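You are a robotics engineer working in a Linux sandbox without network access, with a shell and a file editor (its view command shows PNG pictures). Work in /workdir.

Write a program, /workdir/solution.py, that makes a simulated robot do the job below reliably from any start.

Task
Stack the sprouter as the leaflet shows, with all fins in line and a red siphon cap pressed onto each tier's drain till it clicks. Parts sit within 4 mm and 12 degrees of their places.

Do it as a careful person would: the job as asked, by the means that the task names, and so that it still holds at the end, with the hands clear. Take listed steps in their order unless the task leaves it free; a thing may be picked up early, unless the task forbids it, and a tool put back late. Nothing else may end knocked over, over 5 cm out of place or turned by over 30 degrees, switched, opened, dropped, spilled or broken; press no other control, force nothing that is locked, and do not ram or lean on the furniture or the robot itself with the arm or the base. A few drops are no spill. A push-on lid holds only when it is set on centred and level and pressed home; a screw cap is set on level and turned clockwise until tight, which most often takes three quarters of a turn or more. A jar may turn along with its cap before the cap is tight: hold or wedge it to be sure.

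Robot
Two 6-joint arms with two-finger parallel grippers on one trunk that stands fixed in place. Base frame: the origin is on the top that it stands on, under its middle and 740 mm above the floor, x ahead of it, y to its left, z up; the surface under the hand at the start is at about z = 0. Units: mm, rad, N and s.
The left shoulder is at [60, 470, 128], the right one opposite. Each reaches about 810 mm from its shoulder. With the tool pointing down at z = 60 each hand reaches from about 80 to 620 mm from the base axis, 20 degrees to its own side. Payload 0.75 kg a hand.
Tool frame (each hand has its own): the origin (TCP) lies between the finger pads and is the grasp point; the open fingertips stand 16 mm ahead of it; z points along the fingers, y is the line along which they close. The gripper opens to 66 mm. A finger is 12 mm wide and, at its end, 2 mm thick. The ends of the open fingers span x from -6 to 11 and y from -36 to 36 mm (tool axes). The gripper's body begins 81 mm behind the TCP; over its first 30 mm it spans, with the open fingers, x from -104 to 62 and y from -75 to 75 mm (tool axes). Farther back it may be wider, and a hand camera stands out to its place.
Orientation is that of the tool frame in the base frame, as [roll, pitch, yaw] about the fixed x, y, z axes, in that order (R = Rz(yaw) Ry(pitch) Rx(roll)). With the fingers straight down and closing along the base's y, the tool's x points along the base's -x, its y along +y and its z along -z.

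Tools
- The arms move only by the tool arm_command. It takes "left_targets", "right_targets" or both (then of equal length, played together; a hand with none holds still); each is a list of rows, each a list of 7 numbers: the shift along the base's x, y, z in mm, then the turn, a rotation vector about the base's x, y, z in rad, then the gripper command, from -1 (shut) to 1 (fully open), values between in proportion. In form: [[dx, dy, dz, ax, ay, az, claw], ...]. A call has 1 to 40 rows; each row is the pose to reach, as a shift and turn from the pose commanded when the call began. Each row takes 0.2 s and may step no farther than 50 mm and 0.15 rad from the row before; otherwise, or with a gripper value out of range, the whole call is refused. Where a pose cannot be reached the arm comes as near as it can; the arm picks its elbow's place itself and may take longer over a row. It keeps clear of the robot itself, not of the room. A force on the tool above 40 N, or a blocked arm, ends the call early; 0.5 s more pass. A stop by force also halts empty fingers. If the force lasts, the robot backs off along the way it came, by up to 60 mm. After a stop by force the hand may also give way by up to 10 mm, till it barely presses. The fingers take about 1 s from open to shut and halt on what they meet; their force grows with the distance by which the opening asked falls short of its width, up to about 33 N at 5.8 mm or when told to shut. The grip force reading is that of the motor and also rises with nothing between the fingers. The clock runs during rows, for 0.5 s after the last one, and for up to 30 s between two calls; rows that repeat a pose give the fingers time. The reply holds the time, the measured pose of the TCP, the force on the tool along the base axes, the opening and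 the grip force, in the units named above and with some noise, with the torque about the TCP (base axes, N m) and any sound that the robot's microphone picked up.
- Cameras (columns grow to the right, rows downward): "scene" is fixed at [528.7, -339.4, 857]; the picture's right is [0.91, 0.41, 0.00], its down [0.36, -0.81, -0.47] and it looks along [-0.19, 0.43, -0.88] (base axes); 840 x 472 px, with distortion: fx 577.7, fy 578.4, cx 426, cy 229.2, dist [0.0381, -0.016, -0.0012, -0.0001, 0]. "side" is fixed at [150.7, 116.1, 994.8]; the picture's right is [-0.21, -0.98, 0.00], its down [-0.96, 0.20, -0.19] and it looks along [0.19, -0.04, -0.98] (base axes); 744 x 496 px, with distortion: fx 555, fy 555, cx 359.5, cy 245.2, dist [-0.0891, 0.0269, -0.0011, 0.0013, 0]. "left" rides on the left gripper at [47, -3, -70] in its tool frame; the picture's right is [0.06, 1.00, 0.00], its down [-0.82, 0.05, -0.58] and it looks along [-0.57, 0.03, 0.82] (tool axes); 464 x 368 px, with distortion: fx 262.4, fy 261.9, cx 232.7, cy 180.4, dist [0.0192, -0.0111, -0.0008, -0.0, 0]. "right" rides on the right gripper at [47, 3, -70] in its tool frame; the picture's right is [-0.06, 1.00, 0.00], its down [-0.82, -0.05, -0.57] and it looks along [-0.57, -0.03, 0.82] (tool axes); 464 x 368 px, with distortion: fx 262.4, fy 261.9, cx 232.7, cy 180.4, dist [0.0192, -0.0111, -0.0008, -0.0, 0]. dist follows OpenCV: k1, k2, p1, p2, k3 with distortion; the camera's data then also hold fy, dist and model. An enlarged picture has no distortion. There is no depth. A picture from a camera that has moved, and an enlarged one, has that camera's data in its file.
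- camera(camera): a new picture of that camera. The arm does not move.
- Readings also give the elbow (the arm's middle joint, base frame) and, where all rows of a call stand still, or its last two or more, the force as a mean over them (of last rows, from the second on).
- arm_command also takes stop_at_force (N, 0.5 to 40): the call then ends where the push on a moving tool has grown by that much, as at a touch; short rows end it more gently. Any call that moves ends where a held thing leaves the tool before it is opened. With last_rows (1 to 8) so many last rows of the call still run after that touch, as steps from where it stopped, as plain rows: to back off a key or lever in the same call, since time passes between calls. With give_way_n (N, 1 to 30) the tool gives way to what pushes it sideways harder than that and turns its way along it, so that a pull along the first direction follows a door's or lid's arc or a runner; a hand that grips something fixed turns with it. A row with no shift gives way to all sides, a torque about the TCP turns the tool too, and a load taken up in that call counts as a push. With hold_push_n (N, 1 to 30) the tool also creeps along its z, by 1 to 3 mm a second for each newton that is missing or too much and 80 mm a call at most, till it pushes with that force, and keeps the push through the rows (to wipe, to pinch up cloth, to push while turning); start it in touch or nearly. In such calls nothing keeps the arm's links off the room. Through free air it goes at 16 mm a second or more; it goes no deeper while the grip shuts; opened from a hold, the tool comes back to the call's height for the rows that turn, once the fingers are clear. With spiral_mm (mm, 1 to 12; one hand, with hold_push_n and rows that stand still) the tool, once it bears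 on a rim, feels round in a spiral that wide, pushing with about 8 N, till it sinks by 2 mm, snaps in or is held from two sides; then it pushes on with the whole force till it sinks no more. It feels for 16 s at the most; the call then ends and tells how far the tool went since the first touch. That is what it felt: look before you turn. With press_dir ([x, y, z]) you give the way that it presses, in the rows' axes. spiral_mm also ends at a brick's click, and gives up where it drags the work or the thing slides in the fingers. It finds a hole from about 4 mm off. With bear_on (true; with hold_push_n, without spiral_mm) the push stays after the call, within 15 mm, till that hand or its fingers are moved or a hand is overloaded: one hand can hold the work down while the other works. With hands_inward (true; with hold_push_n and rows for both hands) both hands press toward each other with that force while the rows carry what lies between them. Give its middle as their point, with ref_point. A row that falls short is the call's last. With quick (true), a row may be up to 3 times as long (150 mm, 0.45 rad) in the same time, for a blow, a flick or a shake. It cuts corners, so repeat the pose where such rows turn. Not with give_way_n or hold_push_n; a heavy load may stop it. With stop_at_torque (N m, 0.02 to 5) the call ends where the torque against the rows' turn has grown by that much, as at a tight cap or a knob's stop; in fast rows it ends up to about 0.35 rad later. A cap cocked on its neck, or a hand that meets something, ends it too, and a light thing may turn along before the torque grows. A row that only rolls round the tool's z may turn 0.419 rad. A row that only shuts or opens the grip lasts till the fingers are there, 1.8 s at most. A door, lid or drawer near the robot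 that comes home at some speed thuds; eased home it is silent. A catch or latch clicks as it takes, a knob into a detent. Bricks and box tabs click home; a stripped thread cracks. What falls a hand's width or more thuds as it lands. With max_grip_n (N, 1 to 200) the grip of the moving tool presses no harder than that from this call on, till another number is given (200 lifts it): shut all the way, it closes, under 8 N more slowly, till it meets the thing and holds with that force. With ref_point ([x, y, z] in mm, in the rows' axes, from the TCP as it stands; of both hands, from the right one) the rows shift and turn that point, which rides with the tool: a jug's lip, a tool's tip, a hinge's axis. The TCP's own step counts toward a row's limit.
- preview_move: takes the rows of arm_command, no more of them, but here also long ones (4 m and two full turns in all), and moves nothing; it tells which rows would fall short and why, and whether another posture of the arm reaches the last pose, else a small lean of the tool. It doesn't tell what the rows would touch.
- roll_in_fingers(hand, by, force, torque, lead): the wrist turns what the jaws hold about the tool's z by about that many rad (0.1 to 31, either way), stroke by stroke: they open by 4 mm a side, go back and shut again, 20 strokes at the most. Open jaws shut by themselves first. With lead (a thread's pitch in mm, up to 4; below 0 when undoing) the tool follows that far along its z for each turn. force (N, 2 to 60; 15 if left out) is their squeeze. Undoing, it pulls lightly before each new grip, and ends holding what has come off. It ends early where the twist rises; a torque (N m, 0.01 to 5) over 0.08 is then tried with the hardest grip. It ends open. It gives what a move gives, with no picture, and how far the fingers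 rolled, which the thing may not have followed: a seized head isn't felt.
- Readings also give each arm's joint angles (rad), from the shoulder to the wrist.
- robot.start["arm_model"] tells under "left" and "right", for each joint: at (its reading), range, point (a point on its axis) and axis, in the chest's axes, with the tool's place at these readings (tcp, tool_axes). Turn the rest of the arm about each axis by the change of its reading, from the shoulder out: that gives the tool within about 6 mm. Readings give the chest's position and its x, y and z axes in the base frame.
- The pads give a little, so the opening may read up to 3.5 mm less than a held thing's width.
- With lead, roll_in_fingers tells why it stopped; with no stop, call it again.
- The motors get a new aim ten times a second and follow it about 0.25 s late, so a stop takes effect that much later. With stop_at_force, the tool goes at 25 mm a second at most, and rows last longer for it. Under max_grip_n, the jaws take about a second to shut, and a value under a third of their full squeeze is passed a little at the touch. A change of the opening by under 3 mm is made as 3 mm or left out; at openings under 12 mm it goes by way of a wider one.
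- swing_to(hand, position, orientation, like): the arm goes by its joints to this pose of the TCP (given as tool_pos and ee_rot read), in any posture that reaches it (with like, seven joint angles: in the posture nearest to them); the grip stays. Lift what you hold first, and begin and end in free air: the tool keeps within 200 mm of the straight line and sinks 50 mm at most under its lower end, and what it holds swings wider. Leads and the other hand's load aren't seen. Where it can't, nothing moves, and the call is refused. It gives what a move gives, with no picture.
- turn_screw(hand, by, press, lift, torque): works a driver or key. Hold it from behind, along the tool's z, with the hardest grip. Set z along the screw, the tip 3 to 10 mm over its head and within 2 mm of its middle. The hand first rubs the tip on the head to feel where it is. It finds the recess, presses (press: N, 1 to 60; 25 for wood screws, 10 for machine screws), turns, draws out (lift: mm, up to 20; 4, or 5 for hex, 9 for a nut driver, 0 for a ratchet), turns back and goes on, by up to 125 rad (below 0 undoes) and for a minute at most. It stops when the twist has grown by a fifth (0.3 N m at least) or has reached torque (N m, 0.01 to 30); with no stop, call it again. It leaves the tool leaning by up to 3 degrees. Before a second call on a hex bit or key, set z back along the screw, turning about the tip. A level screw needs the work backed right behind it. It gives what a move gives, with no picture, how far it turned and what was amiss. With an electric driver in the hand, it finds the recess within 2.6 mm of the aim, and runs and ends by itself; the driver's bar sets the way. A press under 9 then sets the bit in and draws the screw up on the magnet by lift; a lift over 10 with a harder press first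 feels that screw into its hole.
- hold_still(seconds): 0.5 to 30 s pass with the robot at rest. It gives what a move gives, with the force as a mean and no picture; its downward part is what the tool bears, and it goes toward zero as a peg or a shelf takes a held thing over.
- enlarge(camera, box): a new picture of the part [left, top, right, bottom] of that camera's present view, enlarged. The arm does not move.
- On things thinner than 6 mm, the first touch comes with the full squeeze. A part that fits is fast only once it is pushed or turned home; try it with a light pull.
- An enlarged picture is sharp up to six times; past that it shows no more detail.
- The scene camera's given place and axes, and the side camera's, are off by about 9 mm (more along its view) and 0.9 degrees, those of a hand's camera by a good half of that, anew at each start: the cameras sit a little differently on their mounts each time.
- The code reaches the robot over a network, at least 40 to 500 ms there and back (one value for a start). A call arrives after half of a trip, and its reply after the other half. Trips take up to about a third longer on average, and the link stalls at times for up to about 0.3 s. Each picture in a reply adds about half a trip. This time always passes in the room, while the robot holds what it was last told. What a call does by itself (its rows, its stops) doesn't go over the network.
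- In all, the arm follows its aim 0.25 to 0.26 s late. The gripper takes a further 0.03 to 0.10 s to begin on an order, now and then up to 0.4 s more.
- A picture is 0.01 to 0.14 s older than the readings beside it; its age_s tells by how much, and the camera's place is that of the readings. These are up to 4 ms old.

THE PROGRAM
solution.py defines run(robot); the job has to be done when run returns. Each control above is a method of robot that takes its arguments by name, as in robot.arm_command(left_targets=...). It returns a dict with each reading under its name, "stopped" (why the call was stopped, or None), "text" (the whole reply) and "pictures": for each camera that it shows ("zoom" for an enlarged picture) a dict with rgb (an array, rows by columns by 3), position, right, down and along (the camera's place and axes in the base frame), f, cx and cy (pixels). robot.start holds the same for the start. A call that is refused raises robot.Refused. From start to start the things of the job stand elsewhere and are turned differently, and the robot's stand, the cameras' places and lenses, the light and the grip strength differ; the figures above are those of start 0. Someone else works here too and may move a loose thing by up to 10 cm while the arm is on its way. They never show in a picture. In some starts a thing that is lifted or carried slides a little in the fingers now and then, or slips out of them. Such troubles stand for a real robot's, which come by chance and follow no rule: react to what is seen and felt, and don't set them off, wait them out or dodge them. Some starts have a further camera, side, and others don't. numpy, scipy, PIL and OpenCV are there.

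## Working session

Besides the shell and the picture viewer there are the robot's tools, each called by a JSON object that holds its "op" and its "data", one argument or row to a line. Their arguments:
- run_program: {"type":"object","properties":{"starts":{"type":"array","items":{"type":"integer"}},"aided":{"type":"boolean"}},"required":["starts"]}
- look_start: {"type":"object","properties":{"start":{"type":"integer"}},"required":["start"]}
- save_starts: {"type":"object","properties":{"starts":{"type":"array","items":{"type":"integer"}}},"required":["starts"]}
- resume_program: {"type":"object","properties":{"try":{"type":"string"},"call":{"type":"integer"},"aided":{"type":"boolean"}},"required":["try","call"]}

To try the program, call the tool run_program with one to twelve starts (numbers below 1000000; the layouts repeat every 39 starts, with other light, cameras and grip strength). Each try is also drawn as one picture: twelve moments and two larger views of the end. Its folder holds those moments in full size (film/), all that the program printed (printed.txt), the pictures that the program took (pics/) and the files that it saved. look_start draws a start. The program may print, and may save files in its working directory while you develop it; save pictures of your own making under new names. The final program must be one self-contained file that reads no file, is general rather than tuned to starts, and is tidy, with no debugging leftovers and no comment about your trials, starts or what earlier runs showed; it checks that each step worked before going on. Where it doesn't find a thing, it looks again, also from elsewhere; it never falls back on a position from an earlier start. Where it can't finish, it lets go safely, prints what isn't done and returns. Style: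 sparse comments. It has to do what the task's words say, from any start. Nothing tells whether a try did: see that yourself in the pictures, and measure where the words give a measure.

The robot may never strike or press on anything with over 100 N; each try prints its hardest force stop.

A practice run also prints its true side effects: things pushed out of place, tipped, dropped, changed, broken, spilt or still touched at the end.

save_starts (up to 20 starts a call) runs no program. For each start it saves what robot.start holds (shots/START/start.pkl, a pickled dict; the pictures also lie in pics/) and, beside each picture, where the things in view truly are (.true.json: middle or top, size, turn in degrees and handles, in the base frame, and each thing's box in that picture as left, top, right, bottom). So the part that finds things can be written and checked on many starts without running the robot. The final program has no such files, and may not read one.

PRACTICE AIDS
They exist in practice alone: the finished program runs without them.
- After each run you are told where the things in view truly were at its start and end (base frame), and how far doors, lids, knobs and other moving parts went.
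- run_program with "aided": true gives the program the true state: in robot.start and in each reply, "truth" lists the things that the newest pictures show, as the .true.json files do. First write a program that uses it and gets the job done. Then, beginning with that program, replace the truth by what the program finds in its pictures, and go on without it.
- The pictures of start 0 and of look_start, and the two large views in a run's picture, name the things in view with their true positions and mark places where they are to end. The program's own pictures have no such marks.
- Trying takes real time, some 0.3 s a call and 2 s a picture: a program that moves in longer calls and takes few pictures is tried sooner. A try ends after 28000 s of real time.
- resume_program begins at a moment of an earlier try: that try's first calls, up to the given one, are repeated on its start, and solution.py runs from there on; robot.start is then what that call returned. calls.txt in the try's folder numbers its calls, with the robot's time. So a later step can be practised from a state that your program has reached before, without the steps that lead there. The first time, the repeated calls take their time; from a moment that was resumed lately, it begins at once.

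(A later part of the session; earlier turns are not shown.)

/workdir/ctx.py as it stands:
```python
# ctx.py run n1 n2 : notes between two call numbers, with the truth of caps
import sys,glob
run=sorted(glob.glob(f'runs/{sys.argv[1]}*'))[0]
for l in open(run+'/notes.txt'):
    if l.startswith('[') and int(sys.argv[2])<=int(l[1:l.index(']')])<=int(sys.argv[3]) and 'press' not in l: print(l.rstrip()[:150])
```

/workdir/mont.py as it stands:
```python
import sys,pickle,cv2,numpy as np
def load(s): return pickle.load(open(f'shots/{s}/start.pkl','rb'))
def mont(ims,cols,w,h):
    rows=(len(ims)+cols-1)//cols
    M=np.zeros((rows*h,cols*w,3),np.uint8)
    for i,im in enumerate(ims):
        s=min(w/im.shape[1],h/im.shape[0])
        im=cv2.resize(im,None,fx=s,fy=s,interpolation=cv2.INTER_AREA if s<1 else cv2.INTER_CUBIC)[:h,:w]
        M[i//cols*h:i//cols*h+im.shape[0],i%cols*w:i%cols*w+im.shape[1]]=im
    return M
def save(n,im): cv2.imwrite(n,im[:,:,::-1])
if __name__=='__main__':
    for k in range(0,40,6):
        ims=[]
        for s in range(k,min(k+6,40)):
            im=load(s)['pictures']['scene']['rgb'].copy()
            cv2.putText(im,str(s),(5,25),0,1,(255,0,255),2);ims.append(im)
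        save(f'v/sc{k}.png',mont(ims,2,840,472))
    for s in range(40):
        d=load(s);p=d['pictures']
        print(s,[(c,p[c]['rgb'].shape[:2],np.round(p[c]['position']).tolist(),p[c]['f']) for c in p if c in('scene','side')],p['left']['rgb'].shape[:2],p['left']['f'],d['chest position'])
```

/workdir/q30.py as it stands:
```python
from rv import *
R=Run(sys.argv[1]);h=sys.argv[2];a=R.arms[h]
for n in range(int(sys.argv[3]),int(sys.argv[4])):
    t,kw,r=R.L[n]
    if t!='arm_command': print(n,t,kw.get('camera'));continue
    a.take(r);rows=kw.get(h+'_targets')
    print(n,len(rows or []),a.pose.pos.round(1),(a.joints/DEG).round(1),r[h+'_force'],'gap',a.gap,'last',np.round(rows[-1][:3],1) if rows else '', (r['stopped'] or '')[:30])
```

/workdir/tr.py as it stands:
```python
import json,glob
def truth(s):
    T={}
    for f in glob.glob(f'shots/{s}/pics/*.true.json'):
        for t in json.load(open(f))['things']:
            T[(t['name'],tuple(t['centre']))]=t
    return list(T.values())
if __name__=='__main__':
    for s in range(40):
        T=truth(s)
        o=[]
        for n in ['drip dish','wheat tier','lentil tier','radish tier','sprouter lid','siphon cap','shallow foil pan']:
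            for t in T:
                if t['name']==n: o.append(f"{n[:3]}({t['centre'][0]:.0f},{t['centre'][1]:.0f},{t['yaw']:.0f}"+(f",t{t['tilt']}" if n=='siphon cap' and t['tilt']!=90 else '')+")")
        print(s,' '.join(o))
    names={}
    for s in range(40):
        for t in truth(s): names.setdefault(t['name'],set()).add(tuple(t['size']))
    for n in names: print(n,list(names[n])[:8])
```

{"op": "run_program", "data": {
  "starts": [111,112,113,114,115,116,117,118,119,120,121,122],
  "aided": true
}}

```text
start 111: the program ran to its end; ended at 943 s after 768 calls; force stops 0; side effects: none; picture: runs/025_start111/film.png
truly, at the start (base frame, mm): drip dish middle [234.0, 112.0, 20.0], turned 93.0 degrees; wheat tier middle [241.0, -86.0, 21.0], turned 127.0 degrees; lentil tier middle [460.0, 216.0, 21.0], turned -32.0 degrees; radish tier middle [182.0, 310.0, 21.0], turned 68.0 degrees; sprouter lid middle [454.0, 25.0, 17.0], turned -108.0 degrees; siphon cap middle [520.0, -148.0, 9.0], turned 90.0 degrees; siphon cap middle [494.0, -100.0, 9.0], turned -4.0 degrees; siphon cap middle [436.0, 440.0, 9.0], turned -63.0 degrees; pineapple cube middle [319.0, -255.0, 25.0], turned -89.0 degrees; carrot stub middle [381.0, -254.0, 19.0], turned -89.0 degrees; cucumber round middle [445.0, -252.0, 24.0], turned -69.0 degrees; apple wedge middle [253.0, -252.0, 18.0], turned -68.0 degrees; kale floret middle [510.0, -253.0, 23.0], turned -85.0 degrees; carrot stub middle [381.0, -325.0, 19.0], turned -111.0 degrees; pineapple cube middle [318.0, -326.0, 25.0], turned -66.0 degrees; shallow foil pan middle [382.0, -325.0, 11.0], turned -90.0 degrees
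truly, at the end (base frame, mm): drip dish middle [233.0, 113.0, 20.0], turned 93.0 degrees; wheat tier middle [233.0, 113.0, 54.0], turned 91.0 degrees; lentil tier middle [227.0, 117.0, 89.0], turned -148.0 degrees; radish tier middle [227.0, 109.0, 124.0], turned -27.0 degrees; sprouter lid middle [222.0, 113.0, 155.0], turned -133.0 degrees; siphon cap middle [235.0, 140.0, 123.0], turned -44.0 degrees; apple wedge middle [255.0, -397.0, 18.0], turned -109.0 degrees; pineapple cube middle [316.0, -395.0, 25.0], turned -105.0 degrees; apple wedge middle [253.0, -326.0, 18.0], turned -108.0 degrees; pineapple cube middle [318.0, -326.0, 25.0], turned -66.0 degrees; carrot stub middle [382.0, -395.0, 19.0], turned -70.0 degrees; week box middle [324.0, -650.0, 30.0], turned -90.0 degrees; carrot stub middle [381.0, -325.0, 19.0], turned -111.0 degrees; cucumber round middle [445.0, -397.0, 24.0], turned -70.0 degrees; shallow foil pan middle [382.0, -325.0, 11.0], turned -90.0 degrees; apple wedge middle [253.0, -252.0, 18.0], turned -68.0 degrees
The sprouter is stacked and all three caps are on.
calls 768

start 112: the program ran to its end; ended at 925 s after 666 calls; force stops 0; side effects: none; picture: runs/025_start112/film.png
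truly, at the start (base frame, mm): drip dish middle [278.0, 118.0, 20.0], turned 99.0 degrees; wheat tier middle [196.0, -54.0, 21.0], turned -78.0 degrees; lentil tier middle [472.0, 238.0, 21.0], turned -45.0 degrees; radish tier middle [184.0, 313.0, 21.0], turned 118.0 degrees; sprouter lid middle [482.0, 7.0, 17.0], turned -84.0 degrees; siphon cap middle [398.0, -100.0, 9.0], turned 15.0 degrees; siphon cap middle [521.0, -153.0, 9.0], turned -55.0 degrees; siphon cap middle [502.0, 444.0, 9.0], turned 179.0 degrees; pineapple cube middle [319.0, -255.0, 25.0], turned -89.0 degrees; carrot stub middle [382.0, -254.0, 19.0], turned -89.0 degrees; apple wedge middle [253.0, -252.0, 18.0], turned -68.0 degrees; cucumber round middle [445.0, -252.0, 24.0], turned -69.0 degrees; kale floret middle [510.0, -252.0, 23.0], turned -85.0 degrees; pineapple cube middle [318.0, -326.0, 25.0], turned -66.0 degrees; carrot stub middle [381.0, -325.0, 19.0], turned -111.0 degrees; shallow foil pan middle [382.0, -325.0, 11.0], turned -90.0 degrees
truly, at the end (base frame, mm): drip dish middle [278.0, 117.0, 20.0], turned 99.0 degrees; wheat tier middle [278.0, 118.0, 54.0], turned 98.0 degrees; lentil tier middle [272.0, 121.0, 89.0], turned -141.0 degrees; radish tier middle [272.0, 114.0, 124.0], turned -21.0 degrees; sprouter lid middle [267.0, 116.0, 155.0], turned -82.0 degrees; apple wedge middle [256.0, -397.0, 18.0], turned -109.0 degrees; pineapple cube middle [316.0, -395.0, 25.0], turned -105.0 degrees; apple wedge middle [253.0, -326.0, 18.0], turned -108.0 degrees; pineapple cube middle [318.0, -326.0, 25.0], turned -66.0 degrees; carrot stub middle [382.0, -395.0, 19.0], turned -70.0 degrees; week box middle [324.0, -650.0, 30.0], turned -90.0 degrees; carrot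 stub middle [381.0, -325.0, 19.0], turned -111.0 degrees; cucumber round middle [445.0, -397.0, 24.0], turned -70.0 degrees; shallow foil pan middle [382.0, -325.0, 11.0], turned -90.0 degrees; apple wedge middle [253.0, -252.0, 18.0], turned -68.0 degrees; pineapple cube middle [319.0, -255.0, 25.0], turned -89.0 degrees
The sprouter is stacked and all three caps are on.
calls 666

start 113: the program ran to its end; ended at 975 s after 729 calls; force stops 0; side effects: none; picture: runs/025_start113/film.png
truly, at the start (base frame, mm): drip dish middle [278.0, 139.0, 20.0], turned -73.0 degrees; wheat tier middle [199.0, -75.0, 21.0], turned 61.0 degrees; lentil tier middle [475.0, 194.0, 21.0], turned -40.0 degrees; radish tier middle [265.0, 350.0, 21.0], turned -98.0 degrees; sprouter lid middle [465.0, -10.0, 17.0], turned -105.0 degrees; siphon cap middle [460.0, -122.0, 9.0], turned -4.0 degrees; siphon cap middle [531.0, -139.0, 9.0], turned 112.0 degrees; siphon cap middle [447.0, 315.0, 9.0], turned -59.0 degrees; pineapple cube middle [319.0, -255.0, 25.0], turned -89.0 degrees; carrot stub middle [382.0, -254.0, 19.0], turned -89.0 degrees; cucumber round middle [445.0, -252.0, 24.0], turned -69.0 degrees; apple wedge middle [253.0, -252.0, 18.0], turned -68.0 degrees; kale floret middle [510.0, -252.0, 23.0], turned -85.0 degrees; carrot stub middle [381.0, -325.0, 19.0], turned -111.0 degrees; pineapple cube middle [318.0, -326.0, 25.0], turned -66.0 degrees; shallow foil pan middle [382.0, -325.0, 11.0], turned -90.0 degrees
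truly, at the end (base frame, mm): drip dish middle [278.0, 139.0, 20.0], turned -73.0 degrees; wheat tier middle [278.0, 139.0, 54.0], turned -73.0 degrees; lentil tier middle [284.0, 138.0, 89.0], turned 47.0 degrees; radish tier middle [281.0, 144.0, 124.0], turned 167.0 degrees; sprouter lid middle [288.0, 143.0, 155.0], turned -118.0 degrees; apple wedge middle [256.0, -397.0, 18.0], turned -109.0 degrees; pineapple cube middle [316.0, -395.0, 25.0], turned -105.0 degrees; pineapple cube middle [318.0, -326.0, 25.0], turned -66.0 degrees; apple wedge middle [253.0, -326.0, 18.0], turned -108.0 degrees; carrot stub middle [382.0, -395.0, 19.0], turned -70.0 degrees; week box middle [324.0, -650.0, 30.0], turned -90.0 degrees; carrot stub middle [381.0, -325.0, 19.0], turned -111.0 degrees; cucumber round middle [445.0, -397.0, 24.0], turned -70.0 degrees; shallow foil pan middle [382.0, -325.0, 11.0], turned -90.0 degrees; pineapple cube middle [319.0, -255.0, 25.0], turned -89.0 degrees; apple wedge middle [253.0, -252.0, 18.0], turned -68.0 degrees
The sprouter is stacked and all three caps are on.
calls 729

start 114: the program ran to its end; ended at 992 s after 814 calls; force stops 0; side effects: none; picture: runs/025_start114/film.png
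truly, at the start (base frame, mm): drip dish middle [271.0, 90.0, 20.0], turned -84.0 degrees; wheat tier middle [244.0, -95.0, 21.0], turned 172.0 degrees; lentil tier middle [462.0, 211.0, 21.0], turned -52.0 degrees; radish tier middle [261.0, 299.0, 21.0], turned -125.0 degrees; sprouter lid middle [472.0, 18.0, 17.0], turned -80.0 degrees; siphon cap middle [367.0, -105.0, 9.0], turned -65.0 degrees; siphon cap middle [435.0, -140.0, 9.0], turned -9.0 degrees; siphon cap middle [369.0, 447.0, 9.0], turned 138.0 degrees; pineapple cube middle [319.0, -255.0, 25.0], turned -89.0 degrees; carrot stub middle [382.0, -254.0, 19.0], turned -89.0 degrees; apple wedge middle [253.0, -252.0, 18.0], turned -68.0 degrees; cucumber round middle [445.0, -252.0, 24.0], turned -69.0 degrees; pineapple cube middle [318.0, -326.0, 25.0], turned -66.0 degrees; carrot stub middle [381.0, -325.0, 19.0], turned -111.0 degrees; kale floret middle [510.0, -252.0, 23.0], turned -85.0 degrees; apple wedge middle [253.0, -326.0, 18.0], turned -108.0 degrees
truly, at the end (base frame, mm): drip dish middle [269.0, 93.0, 20.0], turned -83.0 degrees; wheat tier middle [268.0, 93.0, 54.0], turned -82.0 degrees; lentil tier middle [273.0, 89.0, 89.0], turned 38.0 degrees; radish tier middle [273.0, 95.0, 124.0], turned 157.0 degrees; sprouter lid middle [280.0, 94.0, 155.0], turned -83.0 degrees; apple wedge middle [256.0, -397.0, 18.0], turned -109.0 degrees; pineapple cube middle [316.0, -395.0, 25.0], turned -105.0 degrees; apple wedge middle [253.0, -326.0, 18.0], turned -108.0 degrees; pineapple cube middle [318.0, -326.0, 25.0], turned -66.0 degrees; carrot stub middle [382.0, -395.0, 19.0], turned -70.0 degrees; week box middle [324.0, -650.0, 30.0], turned -90.0 degrees; carrot stub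 middle [381.0, -325.0, 19.0], turned -111.0 degrees; cucumber round middle [445.0, -397.0, 24.0], turned -70.0 degrees; shallow foil pan middle [382.0, -325.0, 11.0], turned -90.0 degrees; apple wedge middle [253.0, -252.0, 18.0], turned -68.0 degrees; pineapple cube middle [319.0, -255.0, 25.0], turned -89.0 degrees
The sprouter is stacked and all three caps are on.
calls 814

start 115: the program ran to its end; ended at 1185 s after 768 calls; force stops 0; side effects: none; picture: runs/025_start115/film.png
truly, at the start (base frame, mm): drip dish middle [261.0, 90.0, 20.0], turned 131.0 degrees; wheat tier middle [238.0, -101.0, 21.0], turned -78.0 degrees; lentil tier middle [475.0, 208.0, 21.0], turned -40.0 degrees; radish tier middle [154.0, 291.0, 21.0], turned -158.0 degrees; sprouter lid middle [458.0, -8.0, 17.0], turned -85.0 degrees; siphon cap middle [358.0, -122.0, 9.0], turned 128.0 degrees; siphon cap middle [447.0, -149.0, 9.0], turned -57.0 degrees; siphon cap middle [359.0, 335.0, 9.0], turned -98.0 degrees; pineapple cube middle [319.0, -255.0, 25.0], turned -89.0 degrees; carrot stub middle [381.0, -254.0, 19.0], turned -89.0 degrees; apple wedge middle [253.0, -252.0, 18.0], turned -68.0 degrees; cucumber round middle [445.0, -252.0, 24.0], turned -69.0 degrees; pineapple cube middle [318.0, -326.0, 25.0], turned -66.0 degrees; carrot stub middle [381.0, -325.0, 19.0], turned -111.0 degrees; apple wedge middle [253.0, -326.0, 18.0], turned -108.0 degrees; shallow foil pan middle [382.0, -325.0, 11.0], turned -90.0 degrees
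truly, at the end (base frame, mm): drip dish middle [261.0, 90.0, 20.0], turned 131.0 degrees; wheat tier middle [261.0, 91.0, 54.0], turned 130.0 degrees; lentil tier middle [255.0, 90.0, 89.0], turned -110.0 degrees; radish tier middle [258.0, 85.0, 124.0], turned 10.0 degrees; sprouter lid middle [253.0, 83.0, 155.0], turned -49.0 degrees; apple wedge middle [255.0, -397.0, 18.0], turned -109.0 degrees; pineapple cube middle [316.0, -395.0, 25.0], turned -105.0 degrees; carrot stub middle [382.0, -395.0, 19.0], turned -70.0 degrees; apple wedge middle [253.0, -326.0, 18.0], turned -108.0 degrees; pineapple cube middle [318.0, -326.0, 25.0], turned -66.0 degrees; week box middle [324.0, -650.0, 30.0], turned -90.0 degrees; carrot stub middle [381.0, -325.0, 19.0], turned -111.0 degrees; cucumber round middle [445.0, -397.0, 24.0], turned -70.0 degrees; shallow foil pan middle [382.0, -325.0, 11.0], turned -90.0 degrees; shot cap middle [258.0, 695.0, 8.0], turned 90.0 degrees; pineapple cube middle [319.0, -255.0, 25.0], turned -89.0 degrees
Trying again: the lid part has been moved.
The sprouter is stacked and all three caps are on.
calls 768

start 116: the program ran to its end; ended at 1163 s after 755 calls; force stops 0; side effects: none; picture: runs/025_start116/film.png
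truly, at the start (base frame, mm): drip dish middle [297.0, 104.0, 20.0], turned -84.0 degrees; wheat tier middle [276.0, -80.0, 21.0], turned -74.0 degrees; lentil tier middle [475.0, 194.0, 21.0], turned -40.0 degrees; radish tier middle [245.0, 368.0, 21.0], turned -177.0 degrees; sprouter lid middle [468.0, -17.0, 17.0], turned -93.0 degrees; siphon cap middle [499.0, -159.0, 9.0], turned -71.0 degrees; siphon cap middle [454.0, -169.0, 9.0], turned 163.0 degrees; siphon cap middle [345.0, 332.0, 9.0], turned 13.0 degrees; pineapple cube middle [319.0, -255.0, 25.0], turned -89.0 degrees; carrot stub middle [381.0, -254.0, 19.0], turned -89.0 degrees; apple wedge middle [253.0, -252.0, 18.0], turned -68.0 degrees; cucumber round middle [445.0, -252.0, 24.0], turned -69.0 degrees; pineapple cube middle [318.0, -326.0, 25.0], turned -66.0 degrees; carrot stub middle [381.0, -325.0, 19.0], turned -111.0 degrees; kale floret middle [510.0, -253.0, 23.0], turned -85.0 degrees; shallow foil pan middle [382.0, -325.0, 11.0], turned -90.0 degrees
truly, at the end (base frame, mm): drip dish middle [297.0, 106.0, 20.0], turned -81.0 degrees; wheat tier middle [296.0, 106.0, 54.0], turned -82.0 degrees; lentil tier middle [302.0, 103.0, 89.0], turned 37.0 degrees; radish tier middle [301.0, 110.0, 124.0], turned 155.0 degrees; sprouter lid middle [307.0, 109.0, 155.0], turned -85.0 degrees; siphon cap middle [294.0, 80.0, 123.0], turned 61.0 degrees; apple wedge middle [255.0, -397.0, 18.0], turned -109.0 degrees; pineapple cube middle [316.0, -395.0, 25.0], turned -105.0 degrees; apple wedge middle [253.0, -326.0, 18.0], turned -108.0 degrees; pineapple cube middle [318.0, -326.0, 25.0], turned -66.0 degrees; carrot stub middle [382.0, -395.0, 19.0], turned -70.0 degrees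; week box middle [324.0, -650.0, 30.0], turned -90.0 degrees; carrot stub middle [381.0, -325.0, 19.0], turned -111.0 degrees; cucumber round middle [445.0, -397.0, 24.0], turned -70.0 degrees; shallow foil pan middle [382.0, -325.0, 11.0], turned -90.0 degrees; apple wedge middle [253.0, -252.0, 18.0], turned -68.0 degrees
The sprouter is stacked and all three caps are on.
calls 755

start 117: the program ran to its end; ended at 877 s after 590 calls; force stops 0; side effects: none; picture: runs/025_start117/film.png
truly, at the start (base frame, mm): drip dish middle [294.0, 61.0, 20.0], turned -80.0 degrees; wheat tier middle [304.0, -117.0, 21.0], turned -88.0 degrees; lentil tier middle [475.0, 194.0, 21.0], turned -40.0 degrees; radish tier middle [164.0, 267.0, 21.0], turned -56.0 degrees; sprouter lid middle [479.0, 9.0, 17.0], turned -93.0 degrees; siphon cap middle [525.0, -160.0, 9.0], turned 75.0 degrees; siphon cap middle [469.0, -93.0, 9.0], turned -7.0 degrees; siphon cap middle [338.0, 234.0, 9.0], turned 24.0 degrees; pineapple cube middle [319.0, -255.0, 25.0], turned -89.0 degrees; carrot stub middle [382.0, -254.0, 19.0], turned -89.0 degrees; cucumber round middle [445.0, -252.0, 24.0], turned -69.0 degrees; apple wedge middle [253.0, -252.0, 18.0], turned -68.0 degrees; kale floret middle [510.0, -252.0, 23.0], turned -85.0 degrees; pineapple cube middle [318.0, -326.0, 25.0], turned -66.0 degrees; carrot stub middle [381.0, -325.0, 19.0], turned -111.0 degrees; shallow foil pan middle [382.0, -325.0, 11.0], turned -90.0 degrees
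truly, at the end (base frame, mm): drip dish middle [294.0, 61.0, 20.0], turned -80.0 degrees; wheat tier middle [294.0, 60.0, 54.0], turned -79.0 degrees; lentil tier middle [301.0, 57.0, 89.0], turned 42.0 degrees; radish tier middle [299.0, 62.0, 124.0], turned 162.0 degrees; sprouter lid middle [479.0, 9.0, 17.0], turned -93.0 degrees; siphon cap middle [181.0, 250.0, 13.0], turned -78.0 degrees; shot cap middle [258.0, 695.0, 8.0], turned 90.0 degrees; shot cap middle [190.0, 695.0, 8.0], turned 90.0 degrees; shot cap middle [326.0, 695.0, 8.0], turned 90.0 degrees; rack handle middle [415.0, 730.0, 72.0], turned -90.0 degrees; slotted block middle [415.0, 730.0, 12.0], turned -90.0 degrees
Trying again: the green has moved.
Trying again: the right arm finds no clear way.
Trying again: the right arm finds no clear way.
Trying again: the right arm finds no clear way.
Trying again: the right arm finds no clear way.
Trying again: the right arm finds no clear way.
Trying again: the right arm finds no clear way.
Trying again: the right arm finds no clear way.
Trying again: the right arm finds no clear way.
Trying again: the right arm finds no clear way.
Trying again: the right arm finds no clear way.
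Trying again: the right arm finds no clear way.
Trying again: the right arm finds no clear way.
Trying again: the right arm finds no clear way.
Trying again: the right arm finds no clear way.
Stopped, since a step keeps failing. Not done: cap teal, centre teal, stack lid, centre lid
calls 590

start 118: the program ran to its end; ended at 1141 s after 768 calls; force stops 0; side effects: none; picture: runs/025_start118/film.png
truly, at the start (base frame, mm): drip dish middle [299.0, 81.0, 20.0], turned -90.0 degrees; wheat tier middle [177.0, -94.0, 21.0], turned 116.0 degrees; lentil tier middle [475.0, 194.0, 21.0], turned -40.0 degrees; radish tier middle [141.0, 258.0, 21.0], turned -58.0 degrees; sprouter lid middle [458.0, 12.0, 17.0], turned -93.0 degrees; siphon cap middle [506.0, -142.0, 9.0], turned -131.0 degrees; siphon cap middle [342.0, -155.0, 9.0], turned 46.0 degrees; siphon cap middle [408.0, 404.0, 9.0], turned 52.0 degrees; pineapple cube middle [319.0, -255.0, 25.0], turned -89.0 degrees; apple wedge middle [253.0, -252.0, 18.0], turned -68.0 degrees; carrot stub middle [381.0, -254.0, 19.0], turned -89.0 degrees; pineapple cube middle [318.0, -326.0, 25.0], turned -66.0 degrees; cucumber round middle [445.0, -252.0, 24.0], turned -69.0 degrees; apple wedge middle [253.0, -326.0, 18.0], turned -108.0 degrees; carrot stub middle [381.0, -325.0, 19.0], turned -111.0 degrees; shallow foil pan middle [382.0, -325.0, 11.0], turned -90.0 degrees
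truly, at the end (base frame, mm): drip dish middle [298.0, 81.0, 20.0], turned -91.0 degrees; wheat tier middle [297.0, 82.0, 54.0], turned -91.0 degrees; lentil tier middle [303.0, 79.0, 89.0], turned 28.0 degrees; radish tier middle [303.0, 86.0, 124.0], turned 148.0 degrees; sprouter lid middle [309.0, 81.0, 155.0], turned -135.0 degrees; apple wedge middle [255.0, -397.0, 18.0], turned -109.0 degrees; pineapple cube middle [316.0, -395.0, 25.0], turned -105.0 degrees; apple wedge middle [253.0, -326.0, 18.0], turned -108.0 degrees; pineapple cube middle [318.0, -326.0, 25.0], turned -66.0 degrees; carrot stub middle [382.0, -395.0, 19.0], turned -70.0 degrees; week box middle [324.0, -650.0, 30.0], turned -90.0 degrees; carrot stub middle [381.0, -325.0, 19.0], turned -111.0 degrees; cucumber round middle [445.0, -397.0, 24.0], turned -70.0 degrees; shallow foil pan middle [382.0, -325.0, 11.0], turned -90.0 degrees; apple wedge middle [253.0, -252.0, 18.0], turned -68.0 degrees; pineapple cube middle [319.0, -255.0, 25.0], turned -89.0 degrees
The sprouter is stacked and all three caps are on.
calls 768

start 119: the program ran to its end; ended at 907 s after 694 calls; force stops 0; side effects: none; picture: runs/025_start119/film.png
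truly, at the start (base frame, mm): drip dish middle [279.0, 172.0, 20.0], turned -79.0 degrees; wheat tier middle [193.0, -45.0, 21.0], turned -102.0 degrees; lentil tier middle [475.0, 244.0, 21.0], turned -40.0 degrees; radish tier middle [248.0, 411.0, 21.0], turned -179.0 degrees; sprouter lid middle [474.0, 40.0, 17.0], turned -96.0 degrees; siphon cap middle [405.0, -110.0, 9.0], turned -132.0 degrees; siphon cap middle [467.0, -91.0, 9.0], turned 23.0 degrees; siphon cap middle [507.0, 427.0, 9.0], turned -128.0 degrees; pineapple cube middle [319.0, -205.0, 25.0], turned -89.0 degrees; carrot stub middle [381.0, -204.0, 19.0], turned -89.0 degrees; cucumber round middle [445.0, -202.0, 24.0], turned -69.0 degrees; apple wedge middle [253.0, -202.0, 18.0], turned -68.0 degrees; kale floret middle [510.0, -203.0, 23.0], turned -85.0 degrees; carrot stub middle [381.0, -275.0, 19.0], turned -111.0 degrees; pineapple cube middle [318.0, -276.0, 25.0], turned -66.0 degrees; shallow foil pan middle [382.0, -275.0, 11.0], turned -90.0 degrees
truly, at the end (base frame, mm): drip dish middle [279.0, 172.0, 20.0], turned -79.0 degrees; wheat tier middle [278.0, 173.0, 54.0], turned -78.0 degrees; lentil tier middle [284.0, 170.0, 89.0], turned 42.0 degrees; radish tier middle [282.0, 177.0, 124.0], turned 162.0 degrees; sprouter lid middle [288.0, 176.0, 155.0], turned -123.0 degrees; siphon cap middle [278.0, 146.0, 123.0], turned 47.0 degrees; week box middle [324.0, -600.0, 30.0], turned -90.0 degrees; apple wedge middle [255.0, -347.0, 18.0], turned -109.0 degrees; pineapple cube middle [316.0, -345.0, 25.0], turned -105.0 degrees; carrot stub middle [382.0, -345.0, 19.0], turned -70.0 degrees; pineapple cube middle [318.0, -276.0, 25.0], turned -66.0 degrees;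 apple wedge middle [253.0, -276.0, 18.0], turned -108.0 degrees; cucumber round middle [445.0, -347.0, 24.0], turned -70.0 degrees; carrot stub middle [381.0, -275.0, 19.0], turned -111.0 degrees; shallow foil pan middle [382.0, -275.0, 11.0], turned -90.0 degrees; pineapple cube middle [319.0, -205.0, 25.0], turned -89.0 degrees
The sprouter is stacked and all three caps are on.
calls 694

start 120: the program ran to its end; ended at 955 s after 747 calls; force stops 0; side effects: none; picture: runs/025_start120/film.png
truly, at the start (base frame, mm): drip dish middle [285.0, 129.0, 20.0], turned -91.0 degrees; wheat tier middle [306.0, -78.0, 21.0], turned -69.0 degrees; lentil tier middle [475.0, 194.0, 21.0], turned -40.0 degrees; radish tier middle [261.0, 330.0, 21.0], turned 165.0 degrees; sprouter lid middle [491.0, 20.0, 17.0], turned -90.0 degrees; siphon cap middle [578.0, -151.0, 9.0], turned 20.0 degrees; siphon cap middle [484.0, -135.0, 9.0], turned 169.0 degrees; siphon cap middle [492.0, 323.0, 9.0], turned 116.0 degrees; pineapple cube middle [319.0, -255.0, 25.0], turned -89.0 degrees; carrot stub middle [382.0, -254.0, 19.0], turned -89.0 degrees; cucumber round middle [445.0, -252.0, 24.0], turned -69.0 degrees; apple wedge middle [253.0, -252.0, 18.0], turned -68.0 degrees; kale floret middle [510.0, -252.0, 23.0], turned -85.0 degrees; carrot stub middle [381.0, -325.0, 19.0], turned -111.0 degrees; pineapple cube middle [318.0, -326.0, 25.0], turned -66.0 degrees; shallow foil pan middle [382.0, -325.0, 11.0], turned -90.0 degrees
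truly, at the end (base frame, mm): drip dish middle [285.0, 129.0, 20.0], turned -91.0 degrees; wheat tier middle [284.0, 128.0, 54.0], turned -92.0 degrees; lentil tier middle [289.0, 125.0, 89.0], turned 29.0 degrees; radish tier middle [290.0, 132.0, 124.0], turned 149.0 degrees; sprouter lid middle [297.0, 128.0, 155.0], turned -92.0 degrees; apple wedge middle [256.0, -397.0, 18.0], turned -109.0 degrees; pineapple cube middle [316.0, -395.0, 25.0], turned -105.0 degrees; apple wedge middle [253.0, -326.0, 18.0], turned -108.0 degrees; pineapple cube middle [318.0, -326.0, 25.0], turned -66.0 degrees; carrot stub middle [382.0, -395.0, 19.0], turned -70.0 degrees; week box middle [324.0, -650.0, 30.0], turned -90.0 degrees; carrot stub middle [381.0, -325.0, 19.0], turned -111.0 degrees; cucumber round middle [445.0, -397.0, 24.0], turned -70.0 degrees; shallow foil pan middle [382.0, -325.0, 11.0], turned -90.0 degrees; apple wedge middle [253.0, -252.0, 18.0], turned -68.0 degrees; pineapple cube middle [319.0, -255.0, 25.0], turned -89.0 degrees
The sprouter is stacked and all three caps are on.
calls 747

start 121: the program ran to its end; ended at 1295 s after 915 calls; force stops 0; side effects: none; picture: runs/025_start121/film.png
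truly, at the start (base frame, mm): drip dish middle [292.0, 146.0, 20.0], turned -90.0 degrees; wheat tier middle [276.0, -23.0, 21.0], turned -64.0 degrees; lentil tier middle [475.0, 244.0, 21.0], turned -40.0 degrees; radish tier middle [180.0, 330.0, 21.0], turned -2.0 degrees; sprouter lid middle [479.0, 49.0, 17.0], turned -93.0 degrees; siphon cap middle [527.0, -108.0, 9.0], turned 13.0 degrees; siphon cap middle [425.0, -95.0, 9.0], turned 86.0 degrees; siphon cap middle [286.0, 349.0, 9.0], turned -177.0 degrees; carrot stub middle [382.0, -345.0, 19.0], turned -70.0 degrees; cucumber round middle [445.0, -347.0, 24.0], turned -70.0 degrees; pineapple cube middle [316.0, -345.0, 25.0], turned -105.0 degrees; week box middle [324.0, -600.0, 30.0], turned -90.0 degrees; kale floret middle [510.0, -348.0, 23.0], turned -108.0 degrees; apple wedge middle [255.0, -347.0, 18.0], turned -109.0 degrees; carrot stub middle [381.0, -275.0, 19.0], turned -111.0 degrees; cucumber round middle [446.0, -274.0, 24.0], turned -103.0 degrees
truly, at the end (base frame, mm): drip dish middle [292.0, 146.0, 20.0], turned -90.0 degrees; wheat tier middle [293.0, 146.0, 54.0], turned -89.0 degrees; lentil tier middle [299.0, 143.0, 89.0], turned 30.0 degrees; radish tier middle [298.0, 149.0, 124.0], turned 152.0 degrees; sprouter lid middle [304.0, 146.0, 155.0], turned -90.0 degrees; apple wedge middle [255.0, -347.0, 18.0], turned -109.0 degrees; week box middle [324.0, -600.0, 30.0], turned -90.0 degrees; pineapple cube middle [316.0, -345.0, 25.0], turned -105.0 degrees; carrot stub middle [382.0, -345.0, 19.0], turned -70.0 degrees; apple wedge middle [253.0, -276.0, 18.0], turned -108.0 degrees; pineapple cube middle [318.0, -276.0, 25.0], turned -66.0 degrees; cucumber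 round middle [445.0, -347.0, 24.0], turned -70.0 degrees; carrot stub middle [381.0, -275.0, 19.0], turned -111.0 degrees; shallow foil pan middle [382.0, -275.0, 11.0], turned -90.0 degrees; apple wedge middle [253.0, -202.0, 18.0], turned -68.0 degrees; pineapple cube middle [319.0, -205.0, 25.0], turned -89.0 degrees
Trying again: the cap 2 has moved.
Trying again: the lid does not sit right.
The sprouter is stacked and all three caps are on.
calls 915

start 122: the program ran to its end; ended at 1059 s after 804 calls; force stops 0; side effects: none; picture: runs/025_start122/film.png
truly, at the start (base frame, mm): drip dish middle [290.0, 109.0, 20.0], turned -97.0 degrees; wheat tier middle [205.0, -66.0, 21.0], turned -91.0 degrees; lentil tier middle [475.0, 194.0, 21.0], turned -40.0 degrees; radish tier middle [218.0, 322.0, 21.0], turned -169.0 degrees; sprouter lid middle [456.0, 14.0, 17.0], turned -91.0 degrees; siphon cap middle [330.0, -7.0, 9.0], turned 65.0 degrees; siphon cap middle [524.0, -113.0, 9.0], turned 62.0 degrees; siphon cap middle [441.0, 321.0, 9.0], turned -85.0 degrees; pineapple cube middle [319.0, -255.0, 25.0], turned -89.0 degrees; apple wedge middle [253.0, -252.0, 18.0], turned -68.0 degrees; carrot stub middle [382.0, -254.0, 19.0], turned -89.0 degrees; cucumber round middle [445.0, -252.0, 24.0], turned -69.0 degrees; pineapple cube middle [318.0, -326.0, 25.0], turned -66.0 degrees; apple wedge middle [253.0, -326.0, 18.0], turned -108.0 degrees; carrot stub middle [381.0, -325.0, 19.0], turned -111.0 degrees; shallow foil pan middle [382.0, -325.0, 11.0], turned -90.0 degrees
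truly, at the end (base frame, mm): drip dish middle [290.0, 109.0, 20.0], turned -97.0 degrees; wheat tier middle [290.0, 110.0, 54.0], turned -97.0 degrees; lentil tier middle [295.0, 106.0, 89.0], turned 21.0 degrees; radish tier middle [297.0, 112.0, 124.0], turned 142.0 degrees; sprouter lid middle [301.0, 107.0, 155.0], turned -98.0 degrees; apple wedge middle [256.0, -397.0, 18.0], turned -109.0 degrees; pineapple cube middle [316.0, -395.0, 25.0], turned -105.0 degrees; apple wedge middle [253.0, -326.0, 18.0], turned -108.0 degrees; pineapple cube middle [318.0, -326.0, 25.0], turned -66.0 degrees; carrot stub middle [382.0, -395.0, 19.0], turned -70.0 degrees; week box middle [324.0, -650.0, 30.0], turned -90.0 degrees; carrot stub middle [381.0, -325.0, 19.0], turned -111.0 degrees; cucumber round middle [445.0, -397.0, 24.0], turned -70.0 degrees; shallow foil pan middle [382.0, -325.0, 11.0], turned -90.0 degrees; apple wedge middle [253.0, -252.0, 18.0], turned -68.0 degrees; pineapple cube middle [319.0, -255.0, 25.0], turned -89.0 degrees
Trying again: the left arm stopped: stopped in row 6 (left hand): the held thing left the tool; the commanded pose is now the measured one.
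The sprouter is stacked and all three caps are on.
calls 804
```

```bash
cd /workdir; python3 sm.py 025 | cut -c1-150 | grep -v "no clear way"; python3 ctx.py 025_start117 540 600 | head -20; python3 q30.py 025_start117 right 566 590 | tail -14
```

```text
025_start111 g(0.4,z0,-2°) y(1.2,z0,-1°) t(0.9,z0,0°) l(0.6,z0,-1°) F22@316 snap 14,26,26 picks 14
025_start112 g(1.2,z0,-1°) y(1.6,z0,0°) t(1.6,z0,0°) l(0.7,z0,-1°) F21@380 snap 18,22,18 picks 13
025_start113 g(0.0,z0,0°) y(0.5,z0,-0°) t(1.2,z0,-0°) l(0.9,z0,-0°) F30@654 snap 30,30,30 picks 13
025_start114 g(1.0,z0,1°) y(2.2,z0,1°) t(2.1,z0,-0°) l(0.4,z0,0°) F26@455 snap 22,30,18 picks 16
025_start115 g(1.2,z0,-1°) y(1.1,z0,-1°) t(1.5,z0,-1°) l(0.4,z0,0°) F28@443 snap 14,30,22 picks 14
      [668] moved lid [419.4 -98.9  -0.   -0.    0. ]
      [668] Trying again: the lid part has been moved.
025_start116 g(1.0,z0,-1°) y(1.1,z0,-2°) t(1.1,z0,-4°) l(1.5,z0,-4°) F21@227 snap 26,22,22 picks 14
      [528] lowered teal 7.47 [ 0.1  0.8  7.8 -0.1 -0.1  0. ]
025_start117 g(0.8,z0,1°) y(1.9,z0,2°) t(2.9,z0,2°) l(182.3,z-138,-13°) F26@561 snap 22,26 picks 10
      [66] Trying again: the green has moved.
      [74] moved green [ 236.1 -116.3    0.  -177.     0. ]
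      [588] Stopped, since a step keeps failing. Not done: cap teal, centre teal, stack lid, centre lid
025_start118 g(1.4,z0,0°) y(1.3,z0,-1°) t(1.8,z0,-1°) l(0.2,z0,1°) F28@393 snap 30,34,30 picks 15
025_start119 g(1.6,z0,1°) y(1.0,z0,1°) t(1.8,z0,1°) l(2.6,z0,1°) F26@615 snap 18,26,30 picks 13
025_start120 g(1.6,z0,-1°) y(1.5,z0,-0°) t(0.5,z0,-0°) l(1.3,z0,-1°) F24@610 snap 26,14,26 picks 14
025_start121 g(1.0,z0,1°) y(1.6,z0,0°) t(0.7,z0,2°) l(1.0,z0,0°) F28@275 snap 34,30,14 picks 17
      [126] Trying again: the cap 2 has moved.
      [135] spot moved cap 2 [365.  -14.5   9. ]
      [813] Trying again: the lid does not sit right.
025_start122 g(1.0,z0,0°) y(0.7,z0,-2°) t(1.3,z0,-1°) l(0.7,z0,-1°) F28@703 snap 22,18,30 picks 16
      [286] Trying again: the left arm stopped: stopped in row 6 (left hand): the held thing left the tool; the commanded pose is now th
[550]    spy cap 2 [175.4 250.1  36.1] true [183.0, 250.0, 39.0] -77.0 tilt 1 [27.0, 52.0] gap 16.8
[558] lowered cap 2 -2.55 [-0.6  0.2 -2.6  0.2  0.1 -0. ]
[560] Trying again: the right arm finds no clear way.
[562] Trying again: the right arm finds no clear way.
[564] Trying again: the right arm finds no clear way.
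[566] Trying again: the right arm finds no clear way.
[568] Trying again: the right arm finds no clear way.
[570] Trying again: the right arm finds no clear way.
[572] Trying again: the right arm finds no clear way.
[574] Trying again: the right arm finds no clear way.
[576] Trying again: the right arm finds no clear way.
[578] Trying again: the right arm finds no clear way.
[580] Trying again: the right arm finds no clear way.
[582] Trying again: the right arm finds no clear way.
[584] Trying again: the right arm finds no clear way.
[586] Trying again: the right arm finds no clear way.
[588] Stopped, since a step keeps failing. Not done: cap teal, centre teal, stack lid, centre lid
[590] calls 590
576 2 [175.2 242.7 111.7] [ 78.6  56.   32.7  11.   47.1 164.4] [0.0, -3.3, -1.6] gap 65.8 last [-0.   0.1  0.4] 
577 2 [175.1 242.5 112.1] [ 78.6  55.9  32.8  11.   47.1 164.4] [-1.0, -1.6, -2.1] gap 65.8 last [0. 0. 0.] 
578 2 [175.1 242.5 112.3] [ 78.6  55.9  33.   11.1  47.  164.4] [2.9, 11.9, 0.9] gap 65.8 last [-0.1 -0.2  0.4] 
579 2 [175.1 242.5 112.4] [ 78.6  55.9  32.9  11.   47.  164.4] [2.5, 9.9, 0.1] gap 65.8 last [0. 0. 0.] 
580 2 [175.1 242.5 112.5] [ 78.6  55.9  32.9  11.   47.  164.4] [2.5, 9.4, 0.8] gap 65.8 last [0.  0.  0.1] 
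581 2 [175.  242.4 112.6] [ 78.6  55.8  33.   11.   47.  164.4] [2.5, 9.7, 0.4] gap 65.8 last [0. 0. 0.] 
582 2 [175.  242.6 112.8] [ 78.6  55.9  32.8  11.1  47.1 164.3] [1.4, 8.5, 0.2] gap 65.8 last [-0.1 -0.1  0.1] 
583 2 [175.  242.6 113. ] [ 78.6  55.9  32.7  11.   47.2 164.4] [1.1, 8.2, 0.9] gap 65.8 last [0. 0. 0.] 
584 2 [174.9 242.5 113. ] [ 78.6  55.9  32.8  11.1  47.1 164.3] [0.0, -0.3, -1.7] gap 65.8 last [-0.  -0.   0.2] 
585 2 [175.  242.4 113.3] [ 78.6  55.8  32.8  11.1  47.1 164.3] [0.1, -0.5, -1.9] gap 65.8 last [0. 0. 0.] 
586 2 [175.1 242.4 113.5] [ 78.6  55.8  32.8  11.1  47.2 164.3] [0.1, 0.8, -1.0] gap 65.8 last [ 0.1 -0.1  0.3] 
587 2 [175.  242.4 114. ] [ 78.6  55.9  32.6  11.   47.3 164.4] [0.9, 0.9, -1.9] gap 65.8 last [0. 0. 0.] 
588 2 [174.8 241.9 113.6] [ 78.6  55.8  32.7  11.1  47.5 164.4] [-1.5, -10.1, -3.1] gap 65.8 last [-0.1  0.1  0.5] 
589 2 [174.7 241.9 114.6] [ 78.6  55.7  32.8  11.   47.4 164.3] [-2.2, -12.0, -3.1] gap 65.8 last [0. 0. 0.] 
```

```bash
cd /workdir; python3 ctx.py 025_start117 515 552; python3 ctx.py 025_start121 790 850;  python3 ctx.py 025_start122 270 330
```

```text
[518] inspect cap 2 [ 276.6 -150.2    9. ] [-0.5  0.9 -0. ] 0.74
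[518] plan cap 2 right 3.21 [ 273.4 -144.5   20.1  119.4  135. ] [175.  250.   12.5  90.    0. ]
[525] confirm cap 2 [-0.1 -0.  -0. ] 0.68
[533] gripped cap 2 16.8 [ 0.  -0.6  0.4 -0.1  0.  -0.1]
[537]    spy cap 2 [ 275.5 -150.3   81.3] true [282.0, -152.0, 81.0] 30.0 tilt 90 [70.0, 92.0] gap 16.8
[550]    spy cap 2 [175.4 250.1  36.1] true [183.0, 250.0, 39.0] -77.0 tilt 1 [27.0, 52.0] gap 16.8
[806] lowered lid 0.24 [ 0.2 -0.9  0.4 -0.1 -0.4  0.2]
[811] inspect lid [300.1 149.9 137.7  -6.    0.2] 0.88 1
[811] placed lid [-0.4 -0.3 -0.3 -7.1  0.2]
[813]    spy lid [300. 150. 138.] true [303.0, 146.0, 155.0] -97.0 tilt 0 [138.0, 172.0] gap 66.1
[813] Trying again: the lid does not sit right.
[822] inspect lid [299.8 149.9 137.6  -6.    0.2] 0.92 1
[822] plan lid left 2.49 [ 303.   150.5  170.7 -171.   180. ] [370. 270.   0.   0.   0.]
[829] confirm lid [ 0.2  0.3 -0.6] 0.9
[838] gripped lid 22.6 [ 1.1 -1.   0.9 -0.2 -0.5 -0.1]
[841]    spy lid [299.5 148.7 172. ] true [303.0, 145.0, 190.0] -97.0 tilt 0 [172.0, 207.0] gap 22.6
[844]    spy lid [372.6 267.5  77. ] true [377.0, 263.0, 94.0] -91.0 tilt 1 [75.0, 113.0] gap 22.6
[272] inspect green [307.1 108.   32.3 173.1   0.2] 0.84 0.95
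[272] plan yellow left 0.28 [463.7 132.4  32.7 155.4 180. ] [307.2 108.   68.  172.3   0. ]
[280] confirm yellow [-0.5 -0.1 -0. ] 0.75
[285] gripped yellow 1.5 [-0.3  0.4  0.   0.2  0.3  0.2]
[286] Trying again: the left arm stopped: stopped in row 6 (left hand): the held thing left the tool; the commanded pose is now the measured one.
[289]    spy yellow [487.5 189.5  57.7] true [475.0, 191.0, 21.0] -40.0 tilt 0 [0.0, 42.0] gap 0.0
[298] inspect yellow [487.3 187.9   0.1 109.1   1.2] 0.69 0.82
[301] inspect green [307.1 108.3  32.2 173.2   0.3] 0.8 0.99
[301] plan yellow left 0.29 [448.4 138.1  32.7 139.1 180. ] [307.1 108.3  68.  172.3   0. ]
[307] confirm yellow [-0.6 -0.1 -0. ] 0.74
[316] gripped yellow 1.8 [-1.8  1.   0.3  0.   0.3 -0.2]
[319]    spy yellow [486.3 186.   66.4] true [475.0, 190.0, 88.0] -41.0 tilt 1 [65.0, 110.0] gap 1.8
[323]    spy yellow [298.1 130.5 121.4] true [286.0, 128.0, 142.0] 22.0 tilt 2 [118.0, 166.0] gap 1.8
[326] peek green [-0.5 -0.1 -0. ] 0.91
```

```bash
cd /workdir; cat t3.py | head -50; cat lib.py | head -40
```

```text
from lib import *
class Rb: pass
LY={2:150,4:150,11:150,13:150,18:150,30:150,15:50,17:50,21:50}
def leaflet_dist(c,r,s):
    x,y,z=c.T;face=z*.5-(x-572)*.866
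    return (np.maximum(np.maximum(face,np.abs(y-LY.get(s,100))-210),z-265)-r).min()
def one(s,rng=None):
    T=truth(s);rb=Rb();rb.start=load(s);room=Room();room.things.update(true_parts(T));room.leaflet=upright([572,LY.get(s,100),0]);room.fence_in();rng=np.random.default_rng(s)
    pan=[t for t in T if 'foil pan' in t['name']];pany=LY.get(s,100)-302
    for i,t in enumerate(t for t in T if t['name']=='siphon cap'): room.things[f'cap{i}']=lying_cap(t['centre'],rng.uniform(0,6.3)) if t['tilt']>45 else upright(t['centre'])
    arms=[Arm(rb,h,room) for h in SHOULDER];out=[];t0=time.time();worst=[999,999]
    def do(name,m):
        for a in arms:a.reluctance=1.*(a is not m.arm)
        for p in(m.start,m.goal):
            c,r=m.arm.body(m.arm.reach(p@m.grasp.tool),m.grasp.gap);worst[0]=min(worst[0],leaflet_dist(c,r,s))
            worst[1]=min(worst[1],(np.maximum(np.maximum(c[:,1]-pany,np.abs(c[:,0]-382)-172),c[:,2]-45)-r).min())
        out.append(f"{name[0]}{m.arm.hand[0].upper()}{round(180-(m.start@m.grasp.tool).tilt/DEG)}:{m.cost:.0f}");room.things[name]=m.goal
    below='dish'
    for name in (*TIERS,'lid'):
        goal=room.things[below].shifted((HEIGHT[below]-FOOT)*UP);goals=spun(goal,YAWS[::3]) if name=='lid' else [goal]
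        for k in range(3):
            m=plan_part(arms,name,goals,room)
            if m is None:out.append('FAIL '+name);room.things[name]=goal;break
            do(name,m)
            if m.goal.pos[2]>20:break
        below=name
        if name=='lid':break
        seat=goal@Pose(drain_of(name)+(DRAIN_SEAT+CAP_HALF)*UP)
        cap=min((n for n in room.things if n not in PARTS and room.things[n].pos[2]<20),key=lambda n:-room.things[n].pos[1])
        for k in range(4):
            m=plan_cap(arms,cap,seat,room)
            if m is None:out.append('FAIL cap');room.things[cap]=seat;break
            do(cap,m)
            if m.goal.pos[2]>20:break
        out.append('|')
    return f"{s} {' '.join(out)} leaf {worst[0]:.0f} pan {worst[1]:.0f} {time.time()-t0:.0f}s"
if __name__=='__main__':
    import multiprocessing as mp
    with mp.Pool(2) as p:
        for o in p.imap(one,eval(sys.argv[1])):print(o,flush=True)
import glob,pickle,time,json,sys
for _f in sorted(glob.glob('/workdir/src/p[0-9]*.py')): exec(compile(open(_f).read(),_f,'exec'))
def note(*a): pass
def flat(p): return None if p is None else np.r_[p.pos, p.yaw / DEG, p.tilt / DEG]
from mont import load,mont,save
from tr import truth
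np.set_printoptions(precision=2,suppress=True,linewidth=170)
NAME={'drip dish':('dish',(0,-11),-90),'wheat tier':('green',(0,-11),-90),'lentil tier':('yellow',(-6.5,0),150),'radish tier':('teal',(6.5,0),30),'sprouter lid':('lid',(0,0),0)}
def true_parts(T):
    o={}
    for t in T:
        if t['name'] in NAME:
            n,off,fin=NAME[t['name']];a=t['yaw']*DEG
            o[n]=upright(np.r_[t['centre'][:2],t['foot_top_z'][0]]-rot_z(a)@np.r_[off,0],a+fin*DEG)
    return o
def draw(view,things,scale=1):
    im=cv2.resize(np.clip(view.rgb*(.6+.4*view.open[...,None]),0,255).astype(np.uint8),None,fx=scale,fy=scale)
    for shapes,pose in things:
        for pts,pix,nr,c in outline(view,shapes,pose,90):
            for u,v in pix: cv2.circle(im,(int(round((u+.5)*scale-.5)),int(round((v+.5)*scale-.5))),1,(255,0,255) if c!='red' else (0,255,255),-1)
    return im
```

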